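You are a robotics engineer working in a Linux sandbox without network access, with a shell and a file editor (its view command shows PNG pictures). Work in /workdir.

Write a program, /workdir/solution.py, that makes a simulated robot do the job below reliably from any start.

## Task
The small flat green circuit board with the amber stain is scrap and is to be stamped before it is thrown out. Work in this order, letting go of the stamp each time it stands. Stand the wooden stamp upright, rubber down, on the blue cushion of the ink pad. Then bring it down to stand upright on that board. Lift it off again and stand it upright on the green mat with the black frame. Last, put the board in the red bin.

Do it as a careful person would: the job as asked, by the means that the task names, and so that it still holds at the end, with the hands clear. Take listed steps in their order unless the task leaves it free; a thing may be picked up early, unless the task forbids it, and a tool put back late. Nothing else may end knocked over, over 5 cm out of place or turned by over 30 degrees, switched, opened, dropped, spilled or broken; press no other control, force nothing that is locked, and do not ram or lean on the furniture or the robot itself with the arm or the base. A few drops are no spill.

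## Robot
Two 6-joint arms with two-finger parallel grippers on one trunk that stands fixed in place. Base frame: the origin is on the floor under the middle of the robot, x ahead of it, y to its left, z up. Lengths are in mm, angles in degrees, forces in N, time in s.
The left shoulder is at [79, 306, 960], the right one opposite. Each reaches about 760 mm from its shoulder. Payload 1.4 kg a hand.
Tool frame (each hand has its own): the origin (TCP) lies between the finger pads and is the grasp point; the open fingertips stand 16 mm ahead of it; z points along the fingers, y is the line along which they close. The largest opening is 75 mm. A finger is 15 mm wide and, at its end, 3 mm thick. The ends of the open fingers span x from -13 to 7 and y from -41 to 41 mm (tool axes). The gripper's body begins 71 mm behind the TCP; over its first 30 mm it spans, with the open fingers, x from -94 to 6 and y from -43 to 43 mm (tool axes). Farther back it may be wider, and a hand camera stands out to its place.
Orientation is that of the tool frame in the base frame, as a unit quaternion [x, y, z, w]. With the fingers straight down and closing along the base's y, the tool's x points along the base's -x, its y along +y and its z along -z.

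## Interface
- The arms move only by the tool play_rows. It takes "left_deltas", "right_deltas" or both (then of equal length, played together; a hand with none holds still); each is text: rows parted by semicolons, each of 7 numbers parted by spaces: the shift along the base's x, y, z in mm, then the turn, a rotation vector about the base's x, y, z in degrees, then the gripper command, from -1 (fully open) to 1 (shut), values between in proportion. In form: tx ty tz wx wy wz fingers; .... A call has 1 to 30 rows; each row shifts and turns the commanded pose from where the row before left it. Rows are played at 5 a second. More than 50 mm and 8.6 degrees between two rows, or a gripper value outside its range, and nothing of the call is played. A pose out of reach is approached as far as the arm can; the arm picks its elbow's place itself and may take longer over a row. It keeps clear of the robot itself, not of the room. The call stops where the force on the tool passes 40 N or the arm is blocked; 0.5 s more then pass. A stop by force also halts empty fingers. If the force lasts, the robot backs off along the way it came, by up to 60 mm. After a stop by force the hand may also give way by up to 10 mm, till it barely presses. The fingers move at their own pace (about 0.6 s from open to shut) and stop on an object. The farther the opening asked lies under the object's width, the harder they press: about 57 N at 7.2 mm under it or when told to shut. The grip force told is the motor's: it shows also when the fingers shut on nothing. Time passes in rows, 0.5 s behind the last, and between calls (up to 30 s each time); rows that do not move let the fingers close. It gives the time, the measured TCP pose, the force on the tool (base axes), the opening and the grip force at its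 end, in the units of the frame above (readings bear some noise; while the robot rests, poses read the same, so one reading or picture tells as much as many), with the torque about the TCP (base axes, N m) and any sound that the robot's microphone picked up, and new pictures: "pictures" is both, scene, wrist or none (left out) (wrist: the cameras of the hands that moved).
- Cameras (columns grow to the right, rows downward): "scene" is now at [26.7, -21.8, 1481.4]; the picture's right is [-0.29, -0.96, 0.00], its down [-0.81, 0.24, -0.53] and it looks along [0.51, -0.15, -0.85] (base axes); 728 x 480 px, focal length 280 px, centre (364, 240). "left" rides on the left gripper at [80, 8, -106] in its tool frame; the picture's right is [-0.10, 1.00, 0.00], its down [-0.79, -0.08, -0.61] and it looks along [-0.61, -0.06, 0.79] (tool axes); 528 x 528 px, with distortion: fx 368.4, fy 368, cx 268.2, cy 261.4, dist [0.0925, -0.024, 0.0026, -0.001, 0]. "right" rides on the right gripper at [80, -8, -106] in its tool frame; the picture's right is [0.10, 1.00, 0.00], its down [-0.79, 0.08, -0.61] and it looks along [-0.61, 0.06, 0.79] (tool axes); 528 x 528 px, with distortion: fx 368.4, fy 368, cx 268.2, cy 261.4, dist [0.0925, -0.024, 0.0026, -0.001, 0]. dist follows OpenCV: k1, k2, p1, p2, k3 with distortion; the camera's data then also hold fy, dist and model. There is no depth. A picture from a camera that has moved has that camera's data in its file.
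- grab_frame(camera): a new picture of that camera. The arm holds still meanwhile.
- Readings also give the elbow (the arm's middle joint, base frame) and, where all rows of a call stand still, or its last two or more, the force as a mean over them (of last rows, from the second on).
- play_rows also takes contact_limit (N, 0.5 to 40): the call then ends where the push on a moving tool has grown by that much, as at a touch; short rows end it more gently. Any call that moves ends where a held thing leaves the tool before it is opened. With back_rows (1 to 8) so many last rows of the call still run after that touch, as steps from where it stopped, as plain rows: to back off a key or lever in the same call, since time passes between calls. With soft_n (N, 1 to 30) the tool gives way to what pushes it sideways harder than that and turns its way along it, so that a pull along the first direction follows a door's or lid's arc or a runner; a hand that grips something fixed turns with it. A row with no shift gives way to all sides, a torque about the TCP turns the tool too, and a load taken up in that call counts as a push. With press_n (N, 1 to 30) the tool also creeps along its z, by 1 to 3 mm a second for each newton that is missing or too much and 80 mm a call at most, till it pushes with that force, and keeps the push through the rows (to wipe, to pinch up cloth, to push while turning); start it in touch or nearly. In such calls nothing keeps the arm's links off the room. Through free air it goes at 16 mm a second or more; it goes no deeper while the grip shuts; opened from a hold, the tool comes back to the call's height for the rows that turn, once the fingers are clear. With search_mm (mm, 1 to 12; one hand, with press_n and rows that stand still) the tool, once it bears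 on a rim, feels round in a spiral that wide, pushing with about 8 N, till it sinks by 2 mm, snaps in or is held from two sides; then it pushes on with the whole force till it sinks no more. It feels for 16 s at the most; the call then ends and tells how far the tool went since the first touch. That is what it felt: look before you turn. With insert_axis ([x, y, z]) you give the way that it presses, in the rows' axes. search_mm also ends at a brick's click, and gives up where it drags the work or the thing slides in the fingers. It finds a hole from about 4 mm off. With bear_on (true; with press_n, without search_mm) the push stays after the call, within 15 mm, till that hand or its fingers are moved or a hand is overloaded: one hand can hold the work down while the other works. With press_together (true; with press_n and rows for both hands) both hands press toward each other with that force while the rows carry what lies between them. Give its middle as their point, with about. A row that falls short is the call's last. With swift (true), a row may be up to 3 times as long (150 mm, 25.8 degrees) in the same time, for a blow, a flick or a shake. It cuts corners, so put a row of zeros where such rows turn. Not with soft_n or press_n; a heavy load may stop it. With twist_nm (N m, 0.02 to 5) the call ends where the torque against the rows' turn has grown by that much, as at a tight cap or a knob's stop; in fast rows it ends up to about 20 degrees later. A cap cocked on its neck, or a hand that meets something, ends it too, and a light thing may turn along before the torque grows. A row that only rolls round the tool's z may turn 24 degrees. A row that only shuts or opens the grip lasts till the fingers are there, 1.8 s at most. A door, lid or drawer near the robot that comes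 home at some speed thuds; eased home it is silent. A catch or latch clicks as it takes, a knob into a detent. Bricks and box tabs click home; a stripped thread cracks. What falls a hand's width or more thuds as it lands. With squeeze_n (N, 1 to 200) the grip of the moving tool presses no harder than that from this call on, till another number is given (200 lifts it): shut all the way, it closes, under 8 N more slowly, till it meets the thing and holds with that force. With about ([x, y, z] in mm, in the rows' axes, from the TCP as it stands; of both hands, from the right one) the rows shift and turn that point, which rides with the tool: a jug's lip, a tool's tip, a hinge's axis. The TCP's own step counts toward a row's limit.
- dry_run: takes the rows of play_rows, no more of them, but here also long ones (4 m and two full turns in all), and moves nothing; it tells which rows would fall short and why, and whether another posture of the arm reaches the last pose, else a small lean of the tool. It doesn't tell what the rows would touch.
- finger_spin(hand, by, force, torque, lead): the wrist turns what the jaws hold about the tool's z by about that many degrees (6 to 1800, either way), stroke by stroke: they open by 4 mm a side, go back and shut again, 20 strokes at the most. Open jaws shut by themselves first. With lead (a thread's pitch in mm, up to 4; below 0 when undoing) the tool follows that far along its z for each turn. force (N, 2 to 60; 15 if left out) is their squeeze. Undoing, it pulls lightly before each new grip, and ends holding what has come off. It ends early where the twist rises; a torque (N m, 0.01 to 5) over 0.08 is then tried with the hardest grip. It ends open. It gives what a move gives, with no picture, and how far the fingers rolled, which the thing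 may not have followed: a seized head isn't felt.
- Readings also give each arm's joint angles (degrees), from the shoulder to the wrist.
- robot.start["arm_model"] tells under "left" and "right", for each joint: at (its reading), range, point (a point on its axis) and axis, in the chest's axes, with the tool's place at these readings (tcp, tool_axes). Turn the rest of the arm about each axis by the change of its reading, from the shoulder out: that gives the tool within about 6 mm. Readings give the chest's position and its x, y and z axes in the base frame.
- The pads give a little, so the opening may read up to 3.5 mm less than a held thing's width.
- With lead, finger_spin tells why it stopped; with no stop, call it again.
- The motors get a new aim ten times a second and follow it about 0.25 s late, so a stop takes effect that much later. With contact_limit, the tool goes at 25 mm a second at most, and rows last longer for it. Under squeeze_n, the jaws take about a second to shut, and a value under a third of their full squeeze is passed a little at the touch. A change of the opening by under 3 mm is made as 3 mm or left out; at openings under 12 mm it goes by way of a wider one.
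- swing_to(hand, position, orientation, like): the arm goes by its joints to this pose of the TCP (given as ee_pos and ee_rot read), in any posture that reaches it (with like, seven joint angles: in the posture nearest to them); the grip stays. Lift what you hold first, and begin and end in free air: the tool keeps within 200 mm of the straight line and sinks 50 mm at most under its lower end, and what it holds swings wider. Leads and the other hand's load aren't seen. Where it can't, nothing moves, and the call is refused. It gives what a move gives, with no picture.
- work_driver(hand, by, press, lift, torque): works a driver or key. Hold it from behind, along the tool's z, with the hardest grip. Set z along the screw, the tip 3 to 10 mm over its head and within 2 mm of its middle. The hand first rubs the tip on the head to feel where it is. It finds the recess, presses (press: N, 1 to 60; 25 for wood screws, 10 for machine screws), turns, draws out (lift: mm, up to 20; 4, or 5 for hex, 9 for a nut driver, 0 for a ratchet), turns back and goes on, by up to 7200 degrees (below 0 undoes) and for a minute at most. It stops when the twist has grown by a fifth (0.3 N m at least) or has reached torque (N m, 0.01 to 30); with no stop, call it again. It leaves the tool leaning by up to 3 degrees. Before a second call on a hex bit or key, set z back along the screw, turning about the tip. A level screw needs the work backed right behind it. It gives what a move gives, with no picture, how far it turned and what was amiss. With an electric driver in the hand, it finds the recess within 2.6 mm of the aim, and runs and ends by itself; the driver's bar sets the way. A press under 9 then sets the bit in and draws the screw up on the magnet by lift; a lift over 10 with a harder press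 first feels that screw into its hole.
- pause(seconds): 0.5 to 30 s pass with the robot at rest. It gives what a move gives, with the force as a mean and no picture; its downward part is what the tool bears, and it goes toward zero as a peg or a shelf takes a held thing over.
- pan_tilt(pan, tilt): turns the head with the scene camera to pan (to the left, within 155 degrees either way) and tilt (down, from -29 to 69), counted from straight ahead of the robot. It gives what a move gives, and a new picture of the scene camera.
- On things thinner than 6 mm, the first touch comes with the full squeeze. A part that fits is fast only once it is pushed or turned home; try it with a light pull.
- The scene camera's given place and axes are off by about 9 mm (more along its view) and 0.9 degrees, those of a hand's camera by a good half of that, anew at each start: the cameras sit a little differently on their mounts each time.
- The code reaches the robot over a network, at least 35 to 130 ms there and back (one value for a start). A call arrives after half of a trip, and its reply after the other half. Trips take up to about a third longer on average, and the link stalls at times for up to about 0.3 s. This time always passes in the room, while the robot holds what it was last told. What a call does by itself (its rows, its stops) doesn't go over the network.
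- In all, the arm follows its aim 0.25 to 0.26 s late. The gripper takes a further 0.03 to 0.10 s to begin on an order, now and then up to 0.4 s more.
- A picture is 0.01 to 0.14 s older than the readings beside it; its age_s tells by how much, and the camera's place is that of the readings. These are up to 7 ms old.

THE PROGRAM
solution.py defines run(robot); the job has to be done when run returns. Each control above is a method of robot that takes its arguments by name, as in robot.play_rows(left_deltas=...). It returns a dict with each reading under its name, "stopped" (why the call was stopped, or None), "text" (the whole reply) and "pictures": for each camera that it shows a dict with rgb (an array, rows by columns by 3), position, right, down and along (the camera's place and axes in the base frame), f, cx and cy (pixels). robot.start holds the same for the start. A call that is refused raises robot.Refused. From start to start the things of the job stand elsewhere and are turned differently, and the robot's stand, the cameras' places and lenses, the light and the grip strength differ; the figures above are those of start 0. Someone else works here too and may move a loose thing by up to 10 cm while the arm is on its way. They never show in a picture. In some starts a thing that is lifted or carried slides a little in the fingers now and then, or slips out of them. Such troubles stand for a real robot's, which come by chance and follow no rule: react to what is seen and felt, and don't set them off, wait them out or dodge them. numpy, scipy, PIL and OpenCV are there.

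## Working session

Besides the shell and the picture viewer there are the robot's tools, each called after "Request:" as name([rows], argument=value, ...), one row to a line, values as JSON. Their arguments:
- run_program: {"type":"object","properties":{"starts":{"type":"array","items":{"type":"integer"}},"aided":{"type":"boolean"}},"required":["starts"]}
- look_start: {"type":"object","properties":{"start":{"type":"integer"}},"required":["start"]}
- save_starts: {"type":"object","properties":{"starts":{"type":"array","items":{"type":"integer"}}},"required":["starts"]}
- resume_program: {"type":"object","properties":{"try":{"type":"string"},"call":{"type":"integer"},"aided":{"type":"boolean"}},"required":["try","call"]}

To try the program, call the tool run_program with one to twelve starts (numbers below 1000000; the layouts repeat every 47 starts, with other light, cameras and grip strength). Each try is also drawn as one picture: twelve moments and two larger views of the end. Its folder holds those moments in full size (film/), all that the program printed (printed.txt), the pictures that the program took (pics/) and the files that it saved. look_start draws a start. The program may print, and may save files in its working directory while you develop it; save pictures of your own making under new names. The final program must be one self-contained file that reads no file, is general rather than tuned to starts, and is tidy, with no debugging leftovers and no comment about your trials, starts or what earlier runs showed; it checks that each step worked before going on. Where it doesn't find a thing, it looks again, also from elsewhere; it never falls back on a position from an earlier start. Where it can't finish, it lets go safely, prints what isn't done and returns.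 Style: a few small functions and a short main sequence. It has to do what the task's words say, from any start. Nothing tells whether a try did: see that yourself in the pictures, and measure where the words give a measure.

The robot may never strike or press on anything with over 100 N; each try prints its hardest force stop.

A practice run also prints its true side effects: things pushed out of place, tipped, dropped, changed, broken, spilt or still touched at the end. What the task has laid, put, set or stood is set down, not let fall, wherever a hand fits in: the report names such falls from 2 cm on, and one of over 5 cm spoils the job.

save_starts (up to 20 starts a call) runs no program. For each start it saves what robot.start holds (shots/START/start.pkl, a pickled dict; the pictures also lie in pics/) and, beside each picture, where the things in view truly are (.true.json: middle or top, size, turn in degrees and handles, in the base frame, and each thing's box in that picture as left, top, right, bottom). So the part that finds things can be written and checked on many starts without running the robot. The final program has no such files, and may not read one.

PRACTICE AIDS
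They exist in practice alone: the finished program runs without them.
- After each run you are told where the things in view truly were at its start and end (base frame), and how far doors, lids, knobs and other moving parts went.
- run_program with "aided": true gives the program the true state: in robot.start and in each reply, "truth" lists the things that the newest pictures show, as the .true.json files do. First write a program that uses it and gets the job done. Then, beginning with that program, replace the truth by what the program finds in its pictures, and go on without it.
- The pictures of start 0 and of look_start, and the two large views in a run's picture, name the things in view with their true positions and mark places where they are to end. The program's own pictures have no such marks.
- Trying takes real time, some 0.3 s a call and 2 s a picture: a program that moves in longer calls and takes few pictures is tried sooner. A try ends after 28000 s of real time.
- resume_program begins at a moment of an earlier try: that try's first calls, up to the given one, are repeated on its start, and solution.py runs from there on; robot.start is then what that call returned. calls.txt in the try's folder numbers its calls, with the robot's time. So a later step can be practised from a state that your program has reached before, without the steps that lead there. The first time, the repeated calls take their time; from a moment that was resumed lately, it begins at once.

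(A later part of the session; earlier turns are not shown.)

View /tmp/m.png

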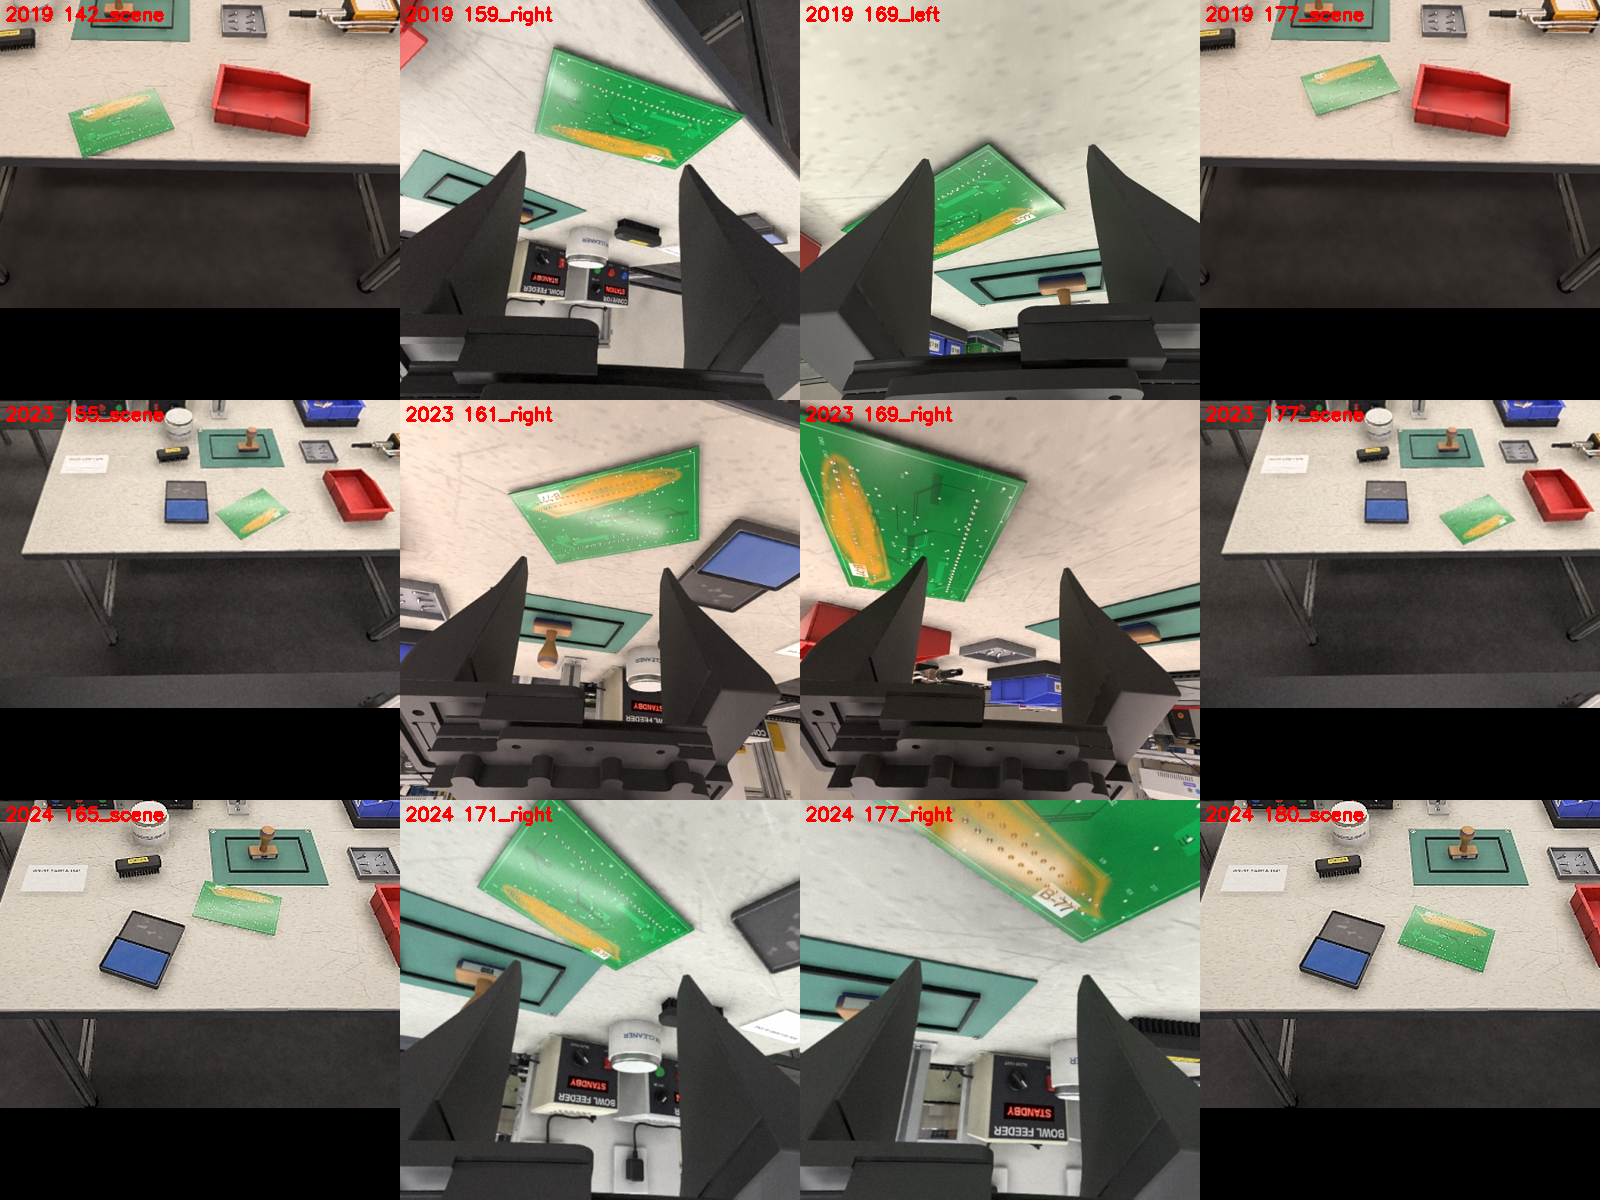

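Request:
run_program(starts=[2028,2029,2030,2031,2032,2033,2034,2035,2036,2037])

```text
start 2028: the program ran to its end; ended at 383 s after 219 calls; force stops 0; side effects: none; picture: runs/052_start2028/film.png
truly, at the start (base frame, mm): rubber stamp middle [497.0, 525.0, 924.0], turned -111.0 degrees; ink pad top [408.0, 240.0, 899.0], turned -34.0 degrees; freshly soldered board middle [436.0, 84.0, 887.0], turned -89.0 degrees; cleaning jig middle [690.0, 100.0, 889.0], turned -90.0 degrees; red reject bin top [508.0, -198.0, 888.0], turned -132.0 degrees; red reject bin middle [507.0, -199.0, 907.0], turned -132.0 degrees; route card middle [620.0, 550.0, 886.0], turned -90.0 degrees; amber standoff driver middle [673.0, -370.0, 913.0], turned -180.0 degrees; ink pad middle [428.0, 270.0, 893.0], turned -34.0 degrees; driver spindle middle [655.0, -255.0, 916.0], slid to -0.0 (shut 0.0, open 8.0); hexagon socket middle [655.0, -231.0, 916.0], turned to 0.0 degrees (shut 0.0, open 360.0); antistatic brush middle [593.0, 330.0, 902.0], turned -80.0 degrees; grey screw dish middle [660.0, -130.0, 892.0], turned -90.0 degrees
truly, at the end (base frame, mm): rubber stamp middle [701.0, 97.0, 927.0], turned 92.0 degrees; ink pad top [408.0, 240.0, 899.0], turned -34.0 degrees; freshly soldered board middle [509.0, -196.0, 924.0], turned -133.0 degrees; cleaning jig middle [690.0, 100.0, 889.0], turned -90.0 degrees; ink pad middle [428.0, 270.0, 893.0], turned -34.0 degrees
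truly, parts that move: driver spindle slides from 0 (shut) to 8 (open) mm: -0 at the start, -0 to -0 on the way, -0 at the end; hexagon socket turns from 0 (shut) to 360 (open) degrees: 0 at the start, 0 to 0 on the way, 0 at the end; conveyor main switch turns from -45 (shut) to 45 (open) degrees: 45 at the start, 45 to 45 on the way, 45 at the end; green send button slides from 0 (shut) to 4 (open) mm: -0 at the start, -0 to -0 on the way, -0 at the end; red stop button slides from 0 (shut) to 4 (open) mm: -0 at the start, -0 to -0 on the way, -0 at the end; blue return button slides from 0 (shut) to 4 (open) mm: -0 at the start, -0 to -0 on the way, -0 at the end; bowl feeder switch turns from -12 (shut) to 12 (open) degrees: -12 at the start, -12 to -12 on the way, -12 at the end; feed rate dial turns from -45 (shut) to 45 (open) degrees: -45 at the start, -45 to -45 on the way, -45 at the end
Setback: the board is not where it was.
Done.

start 2029: the program ran to its end; ended at 330 s after 212 calls; force stops 0; side effects: none; picture: runs/052_start2029/film.png
truly, at the start (base frame, mm): rubber stamp middle [416.0, 226.0, 924.0], turned 169.0 degrees; ink pad top [434.0, 3.0, 899.0], turned -4.0 degrees; freshly soldered board middle [510.0, -221.0, 887.0], turned 82.0 degrees; cleaning jig middle [740.0, -250.0, 889.0], turned -90.0 degrees; red reject bin middle [482.0, -441.0, 907.0], turned 54.0 degrees; ink pad middle [436.0, 39.0, 893.0], turned -4.0 degrees; route card middle [670.0, 200.0, 886.0], turned -90.0 degrees; grey screw dish middle [710.0, -480.0, 892.0], turned -90.0 degrees
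truly, at the end (base frame, mm): rubber stamp middle [734.0, -251.0, 927.0], turned 91.0 degrees; ink pad top [434.0, 3.0, 899.0], turned -4.0 degrees; freshly soldered board middle [476.0, -449.0, 924.0], turned 51.0 degrees; cleaning jig middle [740.0, -250.0, 889.0], turned -90.0 degrees; red reject bin top [488.0, -442.0, 888.0], turned 54.0 degrees; red reject bin middle [488.0, -441.0, 907.0], turned 54.0 degrees
truly, parts that move: hexagon socket turns from 0 (shut) to 360 (open) degrees: 0 at the start, 0 to 0 on the way, 0 at the end; driver spindle slides from 0 (shut) to 8 (open) mm: -0 at the start, -0 to -0 on the way, -0 at the end; feed rate dial turns from -45 (shut) to 45 (open) degrees: -45 at the start, -45 to -45 on the way, -45 at the end; conveyor main switch turns from -45 (shut) to 45 (open) degrees: 45 at the start, 45 to 45 on the way, 45 at the end
Done.

start 2030: the program ran to its end; ended at 353 s after 221 calls; force stops 0; side effects: none; picture: runs/052_start2030/film.png
truly, at the start (base frame, mm): rubber stamp middle [623.0, 206.0, 924.0], turned 48.0 degrees; ink pad top [527.0, 40.0, 899.0], turned -57.0 degrees; freshly soldered board middle [524.0, -199.0, 887.0], turned 83.0 degrees; cleaning jig middle [790.0, -200.0, 889.0], turned -90.0 degrees; red reject bin middle [551.0, -445.0, 907.0], turned -157.0 degrees; ink pad middle [558.0, 60.0, 893.0], turned -57.0 degrees; route card middle [720.0, 250.0, 886.0], turned -90.0 degrees
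truly, at the end (base frame, mm): rubber stamp middle [792.0, -235.0, 927.0], turned -91.0 degrees; ink pad top [528.0, 40.0, 899.0], turned -57.0 degrees; freshly soldered board middle [556.0, -443.0, 924.0], turned 21.0 degrees; cleaning jig middle [790.0, -200.0, 889.0], turned -90.0 degrees; red reject bin top [560.0, -445.0, 888.0], turned -159.0 degrees; red reject bin middle [559.0, -446.0, 907.0], turned -159.0 degrees
truly, parts that move: conveyor main switch turns from -45 (shut) to 45 (open) degrees: 45 at the start, 45 to 45 on the way, 45 at the end; green send button slides from 0 (shut) to 4 (open) mm: -0 at the start, -0 to -0 on the way, -0 at the end; red stop button slides from 0 (shut) to 4 (open) mm: -0 at the start, -0 to -0 on the way, -0 at the end; blue return button slides from 0 (shut) to 4 (open) mm: -0 at the start, -0 to -0 on the way, -0 at the end; bowl feeder switch turns from -12 (shut) to 12 (open) degrees: -12 at the start, -12 to -12 on the way, -12 at the end; feed rate dial turns from -45 (shut) to 45 (open) degrees: -45 at the start, -45 to -45 on the way, -45 at the end; hexagon socket turns from 0 (shut) to 360 (open) degrees: 0 at the start, 0 to 0 on the way, 0 at the end; driver spindle slides from 0 (shut) to 8 (open) mm: -0 at the start, -0 to -0 on the way, -0 at the end
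Done.

start 2031: the program ran to its end; ended at 338 s after 206 calls; force stops 0; side effects: none; picture: runs/052_start2031/film.png
truly, at the start (base frame, mm): rubber stamp middle [469.0, 357.0, 924.0], turned 63.0 degrees; ink pad top [507.0, 169.0, 899.0], turned -4.0 degrees; freshly soldered board middle [478.0, -90.0, 887.0], turned -140.0 degrees; cleaning jig middle [690.0, -100.0, 889.0], turned -90.0 degrees; red reject bin top [476.0, -477.0, 888.0], turned 99.0 degrees; red reject bin middle [476.0, -476.0, 907.0], turned 99.0 degrees; ink pad middle [510.0, 205.0, 893.0], turned -4.0 degrees; route card middle [620.0, 350.0, 886.0], turned -90.0 degrees; hexagon socket middle [655.0, -431.0, 916.0], turned to 0.0 degrees (shut 0.0, open 360.0); grey screw dish middle [660.0, -330.0, 892.0], turned -90.0 degrees; driver spindle middle [655.0, -455.0, 916.0], slid to -0.0 (shut 0.0, open 8.0); amber standoff driver middle [673.0, -570.0, 913.0], turned -180.0 degrees; antistatic brush middle [640.0, 93.0, 902.0], turned -80.0 degrees
truly, at the end (base frame, mm): rubber stamp middle [702.0, -94.0, 927.0], turned 90.0 degrees; ink pad top [507.0, 169.0, 899.0], turned -4.0 degrees; freshly soldered board middle [473.0, -486.0, 924.0], turned 100.0 degrees; cleaning jig middle [690.0, -100.0, 889.0], turned -90.0 degrees; red reject bin top [469.0, -489.0, 888.0], turned 99.0 degrees; red reject bin middle [469.0, -488.0, 907.0], turned 99.0 degrees
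truly, parts that move: hexagon socket turns from 0 (shut) to 360 (open) degrees: 0 at the start, 0 to 0 on the way, 0 at the end; driver spindle slides from 0 (shut) to 8 (open) mm: -0 at the start, -0 to -0 on the way, -0 at the end; conveyor main switch turns from -45 (shut) to 45 (open) degrees: 45 at the start, 45 to 45 on the way, 45 at the end; feed rate dial turns from -45 (shut) to 45 (open) degrees: -45 at the start, -45 to -45 on the way, -45 at the end; bowl feeder switch turns from -12 (shut) to 12 (open) degrees: -12 at the start, -12 to -12 on the way, -12 at the end; red stop button slides from 0 (shut) to 4 (open) mm: -0 at the start, -0 to -0 on the way, -0 at the end; green send button slides from 0 (shut) to 4 (open) mm: -0 at the start, -0 to -0 on the way, -0 at the end; blue return button slides from 0 (shut) to 4 (open) mm: -0 at the start, -0 to -0 on the way, -0 at the end
Done.

start 2032: the program ran to its end; ended at 324 s after 198 calls; force stops 0; side effects: none; picture: runs/052_start2032/film.png
truly, at the start (base frame, mm): rubber stamp middle [525.0, 286.0, 924.0], turned 76.0 degrees; ink pad top [427.0, 138.0, 899.0], turned -81.0 degrees; freshly soldered board middle [393.0, -14.0, 887.0], turned -157.0 degrees; cleaning jig middle [690.0, -50.0, 889.0], turned -90.0 degrees; red reject bin top [506.0, -305.0, 888.0], turned 177.0 degrees; red reject bin middle [505.0, -305.0, 907.0], turned 177.0 degrees; ink pad middle [463.0, 143.0, 893.0], turned -81.0 degrees; route card middle [620.0, 400.0, 886.0], turned -90.0 degrees; hexagon socket middle [655.0, -381.0, 916.0], turned to 0.0 degrees (shut 0.0, open 360.0); driver spindle middle [655.0, -405.0, 916.0], slid to -0.0 (shut 0.0, open 8.0); grey screw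 dish middle [660.0, -280.0, 892.0], turned -90.0 degrees; amber standoff driver middle [673.0, -520.0, 913.0], turned -180.0 degrees; antistatic brush middle [640.0, 151.0, 902.0], turned -80.0 degrees
truly, at the end (base frame, mm): rubber stamp middle [694.0, -50.0, 927.0], turned 66.0 degrees; ink pad top [427.0, 137.0, 899.0], turned -81.0 degrees; freshly soldered board middle [512.0, -306.0, 924.0], turned 176.0 degrees; cleaning jig middle [690.0, -50.0, 889.0], turned -90.0 degrees; red reject bin middle [513.0, -310.0, 907.0], turned 176.0 degrees
truly, parts that move: hexagon socket turns from 0 (shut) to 360 (open) degrees: 0 at the start, 0 to 0 on the way, 0 at the end; driver spindle slides from 0 (shut) to 8 (open) mm: -0 at the start, -0 to -0 on the way, -0 at the end; conveyor main switch turns from -45 (shut) to 45 (open) degrees: 45 at the start, 45 to 45 on the way, 45 at the end; green send button slides from 0 (shut) to 4 (open) mm: -0 at the start, -0 to -0 on the way, -0 at the end; red stop button slides from 0 (shut) to 4 (open) mm: -0 at the start, -0 to -0 on the way, -0 at the end; bowl feeder switch turns from -12 (shut) to 12 (open) degrees: -12 at the start, -12 to -12 on the way, -12 at the end; blue return button slides from 0 (shut) to 4 (open) mm: -0 at the start, -0 to -0 on the way, -0 at the end; feed rate dial turns from -45 (shut) to 45 (open) degrees: -45 at the start, -45 to -45 on the way, -45 at the end
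Done.

start 2033: the program ran to its end; ended at 349 s after 214 calls; force stops 0; side effects: none; picture: runs/052_start2033/film.png
truly, at the start (base frame, mm): rubber stamp middle [513.0, 281.0, 924.0], turned -86.0 degrees; ink pad top [429.0, 139.0, 899.0], turned 76.0 degrees; freshly soldered board middle [521.0, -96.0, 887.0], turned 5.0 degrees; cleaning jig middle [690.0, -100.0, 889.0], turned -90.0 degrees; red reject bin top [420.0, -294.0, 888.0], turned -25.0 degrees; red reject bin middle [421.0, -295.0, 907.0], turned -25.0 degrees; ink pad middle [394.0, 148.0, 893.0], turned 76.0 degrees; route card middle [620.0, 350.0, 886.0], turned -90.0 degrees; hexagon socket middle [655.0, -431.0, 916.0], turned to 0.0 degrees (shut 0.0, open 360.0); grey screw dish middle [660.0, -330.0, 892.0], turned -90.0 degrees; driver spindle middle [655.0, -455.0, 916.0], slid to -0.0 (shut 0.0, open 8.0); antistatic brush middle [640.0, 163.0, 902.0], turned -80.0 degrees; amber standoff driver middle [673.0, -570.0, 913.0], turned -180.0 degrees
truly, at the end (base frame, mm): rubber stamp middle [700.0, -135.0, 927.0], turned -174.0 degrees; ink pad top [429.0, 139.0, 899.0], turned 75.0 degrees; freshly soldered board middle [399.0, -292.0, 924.0], turned -25.0 degrees; cleaning jig middle [690.0, -100.0, 889.0], turned -90.0 degrees; red reject bin top [419.0, -304.0, 888.0], turned -25.0 degrees; red reject bin middle [421.0, -304.0, 907.0], turned -25.0 degrees
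truly, parts that move: hexagon socket turns from 0 (shut) to 360 (open) degrees: 0 at the start, 0 to 0 on the way, 0 at the end; driver spindle slides from 0 (shut) to 8 (open) mm: -0 at the start, -0 to -0 on the way, -0 at the end; conveyor main switch turns from -45 (shut) to 45 (open) degrees: 45 at the start, 45 to 45 on the way, 45 at the end; bowl feeder switch turns from -12 (shut) to 12 (open) degrees: -12 at the start, -12 to -12 on the way, -12 at the end; green send button slides from 0 (shut) to 4 (open) mm: -0 at the start, -0 to -0 on the way, -0 at the end; red stop button slides from 0 (shut) to 4 (open) mm: -0 at the start, -0 to -0 on the way, -0 at the end; blue return button slides from 0 (shut) to 4 (open) mm: -0 at the start, -0 to -0 on the way, -0 at the end; feed rate dial turns from -45 (shut) to 45 (open) degrees: -45 at the start, -45 to -45 on the way, -45 at the end
Done.

start 2034: the program ran to its end; ended at 364 s after 220 calls; force stops 0; side effects: none; picture: runs/052_start2034/film.png
truly, at the start (base frame, mm): rubber stamp middle [550.0, 251.0, 924.0], turned 93.0 degrees; ink pad top [500.0, 1.0, 899.0], turned 16.0 degrees; freshly soldered board middle [525.0, -162.0, 887.0], turned -76.0 degrees; cleaning jig middle [690.0, -100.0, 889.0], turned -90.0 degrees; red reject bin top [507.0, -406.0, 888.0], turned -78.0 degrees; red reject bin middle [507.0, -407.0, 907.0], turned -78.0 degrees; route card middle [620.0, 350.0, 886.0], turned -90.0 degrees; hexagon socket middle [655.0, -431.0, 916.0], turned to 0.0 degrees (shut 0.0, open 360.0); grey screw dish middle [660.0, -330.0, 892.0], turned -90.0 degrees; driver spindle middle [655.0, -455.0, 916.0], slid to -0.0 (shut 0.0, open 8.0); ink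 pad middle [490.0, 36.0, 893.0], turned 16.0 degrees; amber standoff driver middle [673.0, -570.0, 913.0], turned -180.0 degrees; antistatic brush middle [640.0, 88.0, 902.0], turned -80.0 degrees
truly, at the end (base frame, mm): rubber stamp middle [697.0, -96.0, 927.0], turned -88.0 degrees; ink pad top [500.0, 1.0, 899.0], turned 16.0 degrees; freshly soldered board middle [503.0, -391.0, 924.0], turned -79.0 degrees; cleaning jig middle [690.0, -100.0, 889.0], turned -90.0 degrees; red reject bin middle [508.0, -408.0, 907.0], turned -79.0 degrees
truly, parts that move: hexagon socket turns from 0 (shut) to 360 (open) degrees: 0 at the start, 0 to 0 on the way, 0 at the end; driver spindle slides from 0 (shut) to 8 (open) mm: -0 at the start, -0 to -0 on the way, -0 at the end; feed rate dial turns from -45 (shut) to 45 (open) degrees: -45 at the start, -45 to -45 on the way, -45 at the end; bowl feeder switch turns from -12 (shut) to 12 (open) degrees: -12 at the start, -12 to -12 on the way, -12 at the end; conveyor main switch turns from -45 (shut) to 45 (open) degrees: 45 at the start, 45 to 45 on the way, 45 at the end; green send button slides from 0 (shut) to 4 (open) mm: -0 at the start, -0 to -0 on the way, -0 at the end; red stop button slides from 0 (shut) to 4 (open) mm: -0 at the start, -0 to -0 on the way, -0 at the end; blue return button slides from 0 (shut) to 4 (open) mm: -0 at the start, -0 to -0 on the way, -0 at the end
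Done.

start 2035: the program ran to its end; ended at 352 s after 198 calls; force stops 0; side effects: none; picture: runs/052_start2035/film.png
truly, at the start (base frame, mm): rubber stamp middle [550.0, 256.0, 924.0], turned 97.0 degrees; ink pad top [369.0, 123.0, 899.0], turned -4.0 degrees; freshly soldered board middle [398.0, 8.0, 887.0], turned -177.0 degrees; cleaning jig middle [690.0, -100.0, 889.0], turned -90.0 degrees; red reject bin top [418.0, -198.0, 888.0], turned -21.0 degrees; red reject bin middle [419.0, -199.0, 907.0], turned -21.0 degrees; ink pad middle [371.0, 159.0, 893.0], turned -4.0 degrees; route card middle [620.0, 350.0, 886.0], turned -90.0 degrees; hexagon socket middle [655.0, -431.0, 916.0], turned to 0.0 degrees (shut 0.0, open 360.0); grey screw dish middle [660.0, -330.0, 892.0], turned -90.0 degrees; driver spindle middle [655.0, -455.0, 916.0], slid to -0.0 (shut 0.0, open 8.0); antistatic brush middle [640.0, 220.0, 902.0], turned -80.0 degrees; amber standoff driver middle [673.0, -570.0, 913.0], turned -180.0 degrees
truly, at the end (base frame, mm): rubber stamp middle [691.0, -92.0, 927.0], turned 0.0 degrees; ink pad top [369.0, 123.0, 899.0], turned -3.0 degrees; freshly soldered board middle [403.0, -197.0, 924.0], turned 159.0 degrees; cleaning jig middle [690.0, -100.0, 889.0], turned -90.0 degrees; red reject bin top [419.0, -204.0, 888.0], turned -21.0 degrees; red reject bin middle [420.0, -205.0, 907.0], turned -21.0 degrees
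truly, parts that move: hexagon socket turns from 0 (shut) to 360 (open) degrees: 0 at the start, 0 to 0 on the way, 0 at the end; driver spindle slides from 0 (shut) to 8 (open) mm: -0 at the start, -0 to -0 on the way, -0 at the end; conveyor main switch turns from -45 (shut) to 45 (open) degrees: 45 at the start, 45 to 45 on the way, 45 at the end; green send button slides from 0 (shut) to 4 (open) mm: -0 at the start, -0 to -0 on the way, -0 at the end; bowl feeder switch turns from -12 (shut) to 12 (open) degrees: -12 at the start, -12 to -12 on the way, -12 at the end; red stop button slides from 0 (shut) to 4 (open) mm: -0 at the start, -0 to -0 on the way, -0 at the end; feed rate dial turns from -45 (shut) to 45 (open) degrees: -45 at the start, -45 to -45 on the way, -45 at the end; blue return button slides from 0 (shut) to 4 (open) mm: -0 at the start, -0 to -0 on the way, -0 at the end
Done.

start 2036: the program ran to its end; ended at 363 s after 219 calls; force stops 0; side effects: none; picture: runs/052_start2036/film.png
truly, at the start (base frame, mm): rubber stamp middle [523.0, 330.0, 924.0], turned -33.0 degrees; ink pad top [413.0, 171.0, 899.0], turned -88.0 degrees; freshly soldered board middle [491.0, -92.0, 887.0], turned 0.0 degrees; cleaning jig middle [690.0, -100.0, 889.0], turned -90.0 degrees; red reject bin top [428.0, -295.0, 888.0], turned -135.0 degrees; ink pad middle [449.0, 172.0, 893.0], turned -88.0 degrees; red reject bin middle [427.0, -296.0, 907.0], turned -135.0 degrees; route card middle [620.0, 350.0, 886.0], turned -90.0 degrees; antistatic brush middle [640.0, 209.0, 902.0], turned -80.0 degrees; driver spindle middle [655.0, -455.0, 916.0], slid to -0.0 (shut 0.0, open 8.0); hexagon socket middle [655.0, -431.0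, 916.0], turned to 0.0 degrees (shut 0.0, open 360.0); steel screw middle [636.0, -345.0, 891.0], turned -41.0 degrees
truly, at the end (base frame, mm): rubber stamp middle [709.0, -125.0, 927.0], turned -179.0 degrees; ink pad top [413.0, 171.0, 899.0], turned -88.0 degrees; freshly soldered board middle [439.0, -294.0, 924.0], turned 41.0 degrees; cleaning jig middle [690.0, -100.0, 889.0], turned -90.0 degrees; red reject bin middle [443.0, -298.0, 907.0], turned -141.0 degrees
truly, parts that move: driver spindle slides from 0 (shut) to 8 (open) mm: -0 at the start, -0 to -0 on the way, -0 at the end; hexagon socket turns from 0 (shut) to 360 (open) degrees: 0 at the start, 0 to 0 on the way, 0 at the end; conveyor main switch turns from -45 (shut) to 45 (open) degrees: 45 at the start, 45 to 45 on the way, 45 at the end; red stop button slides from 0 (shut) to 4 (open) mm: -0 at the start, -0 to -0 on the way, -0 at the end; blue return button slides from 0 (shut) to 4 (open) mm: -0 at the start, -0 to -0 on the way, -0 at the end; green send button slides from 0 (shut) to 4 (open) mm: -0 at the start, -0 to -0 on the way, -0 at the end; bowl feeder switch turns from -12 (shut) to 12 (open) degrees: -12 at the start, -12 to -12 on the way, -12 at the end; feed rate dial turns from -45 (shut) to 45 (open) degrees: -45 at the start, -45 to -45 on the way, -45 at the end
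Done.

start 2037: the program ran to its end; ended at 333 s after 195 calls; force stops 0; side effects: none; picture: runs/052_start2037/film.png
truly, at the start (base frame, mm): rubber stamp middle [489.0, 159.0, 924.0], turned 149.0 degrees; ink pad top [538.0, 75.0, 899.0], turned 180.0 degrees; freshly soldered board middle [392.0, -53.0, 887.0], turned -97.0 degrees; cleaning jig middle [690.0, -150.0, 889.0], turned -90.0 degrees; red reject bin middle [492.0, -477.0, 907.0], turned 59.0 degrees; ink pad middle [538.0, 39.0, 893.0], turned 180.0 degrees; route card middle [620.0, 300.0, 886.0], turned -90.0 degrees; grey screw dish middle [660.0, -380.0, 892.0], turned -90.0 degrees; hexagon socket middle [655.0, -481.0, 916.0], turned to 0.0 degrees (shut 0.0, open 360.0); driver spindle middle [655.0, -505.0, 916.0], slid to -0.0 (shut 0.0, open 8.0); antistatic brush middle [640.0, 42.0, 902.0], turned -80.0 degrees; amber standoff driver middle [673.0, -620.0, 913.0], turned -180.0 degrees
truly, at the end (base frame, mm): rubber stamp middle [701.0, -139.0, 927.0], turned 90.0 degrees; ink pad top [538.0, 75.0, 899.0], turned 180.0 degrees; freshly soldered board middle [493.0, -492.0, 924.0], turned -124.0 degrees; cleaning jig middle [690.0, -150.0, 889.0], turned -90.0 degrees; red reject bin top [501.0, -481.0, 888.0], turned 56.0 degrees; red reject bin middle [502.0, -480.0, 907.0], turned 56.0 degrees
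truly, parts that move: hexagon socket turns from 0 (shut) to 360 (open) degrees: 0 at the start, 0 to 0 on the way, 0 at the end; driver spindle slides from 0 (shut) to 8 (open) mm: -0 at the start, -0 to -0 on the way, -0 at the end; conveyor main switch turns from -45 (shut) to 45 (open) degrees: 45 at the start, 45 to 45 on the way, 45 at the end; green send button slides from 0 (shut) to 4 (open) mm: -0 at the start, -0 to -0 on the way, -0 at the end; red stop button slides from 0 (shut) to 4 (open) mm: -0 at the start, -0 to -0 on the way, -0 at the end; bowl feeder switch turns from -12 (shut) to 12 (open) degrees: -12 at the start, -12 to -12 on the way, -12 at the end; blue return button slides from 0 (shut) to 4 (open) mm: -0 at the start, -0 to -0 on the way, -0 at the end; feed rate dial turns from -45 (shut) to 45 (open) degrees: -45 at the start, -45 to -45 on the way, -45 at the end
Done.
```

```bash
cd /workdir; export OMP_NUM_THREADS=1 OPENBLAS_NUM_THREADS=1; python t_check.py 052 | cut -c1-200
```

```text
runs/052_start2028 ['bench', 'cushion 15', 'board 33', 'mat 25'] Setback: the board is not where it was. | Done.
runs/052_start2029 ['bench', 'cushion 15', 'board 35', 'mat 26'] Done.
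runs/052_start2030 ['bench', 'cushion 6', 'board 24', 'mat 15'] Done.
runs/052_start2031 ['bench', 'cushion 13', 'board 28', 'mat 27'] Done.
runs/052_start2032 ['bench', 'cushion 16', 'board 32', 'mat 23'] Done.
runs/052_start2033 ['bench', 'cushion 12', 'board 30', 'mat 10'] Done.
runs/052_start2034 ['bench', 'cushion 11', 'board 32', 'mat 32'] Done.
runs/052_start2035 ['bench', 'cushion 14', 'board 32', 'mat 14'] Done.
runs/052_start2036 ['bench', 'cushion 11', 'board 34', 'mat 4'] Done.
runs/052_start2037 ['bench', 'cushion 15', 'board 32', 'mat 27'] Done.
```

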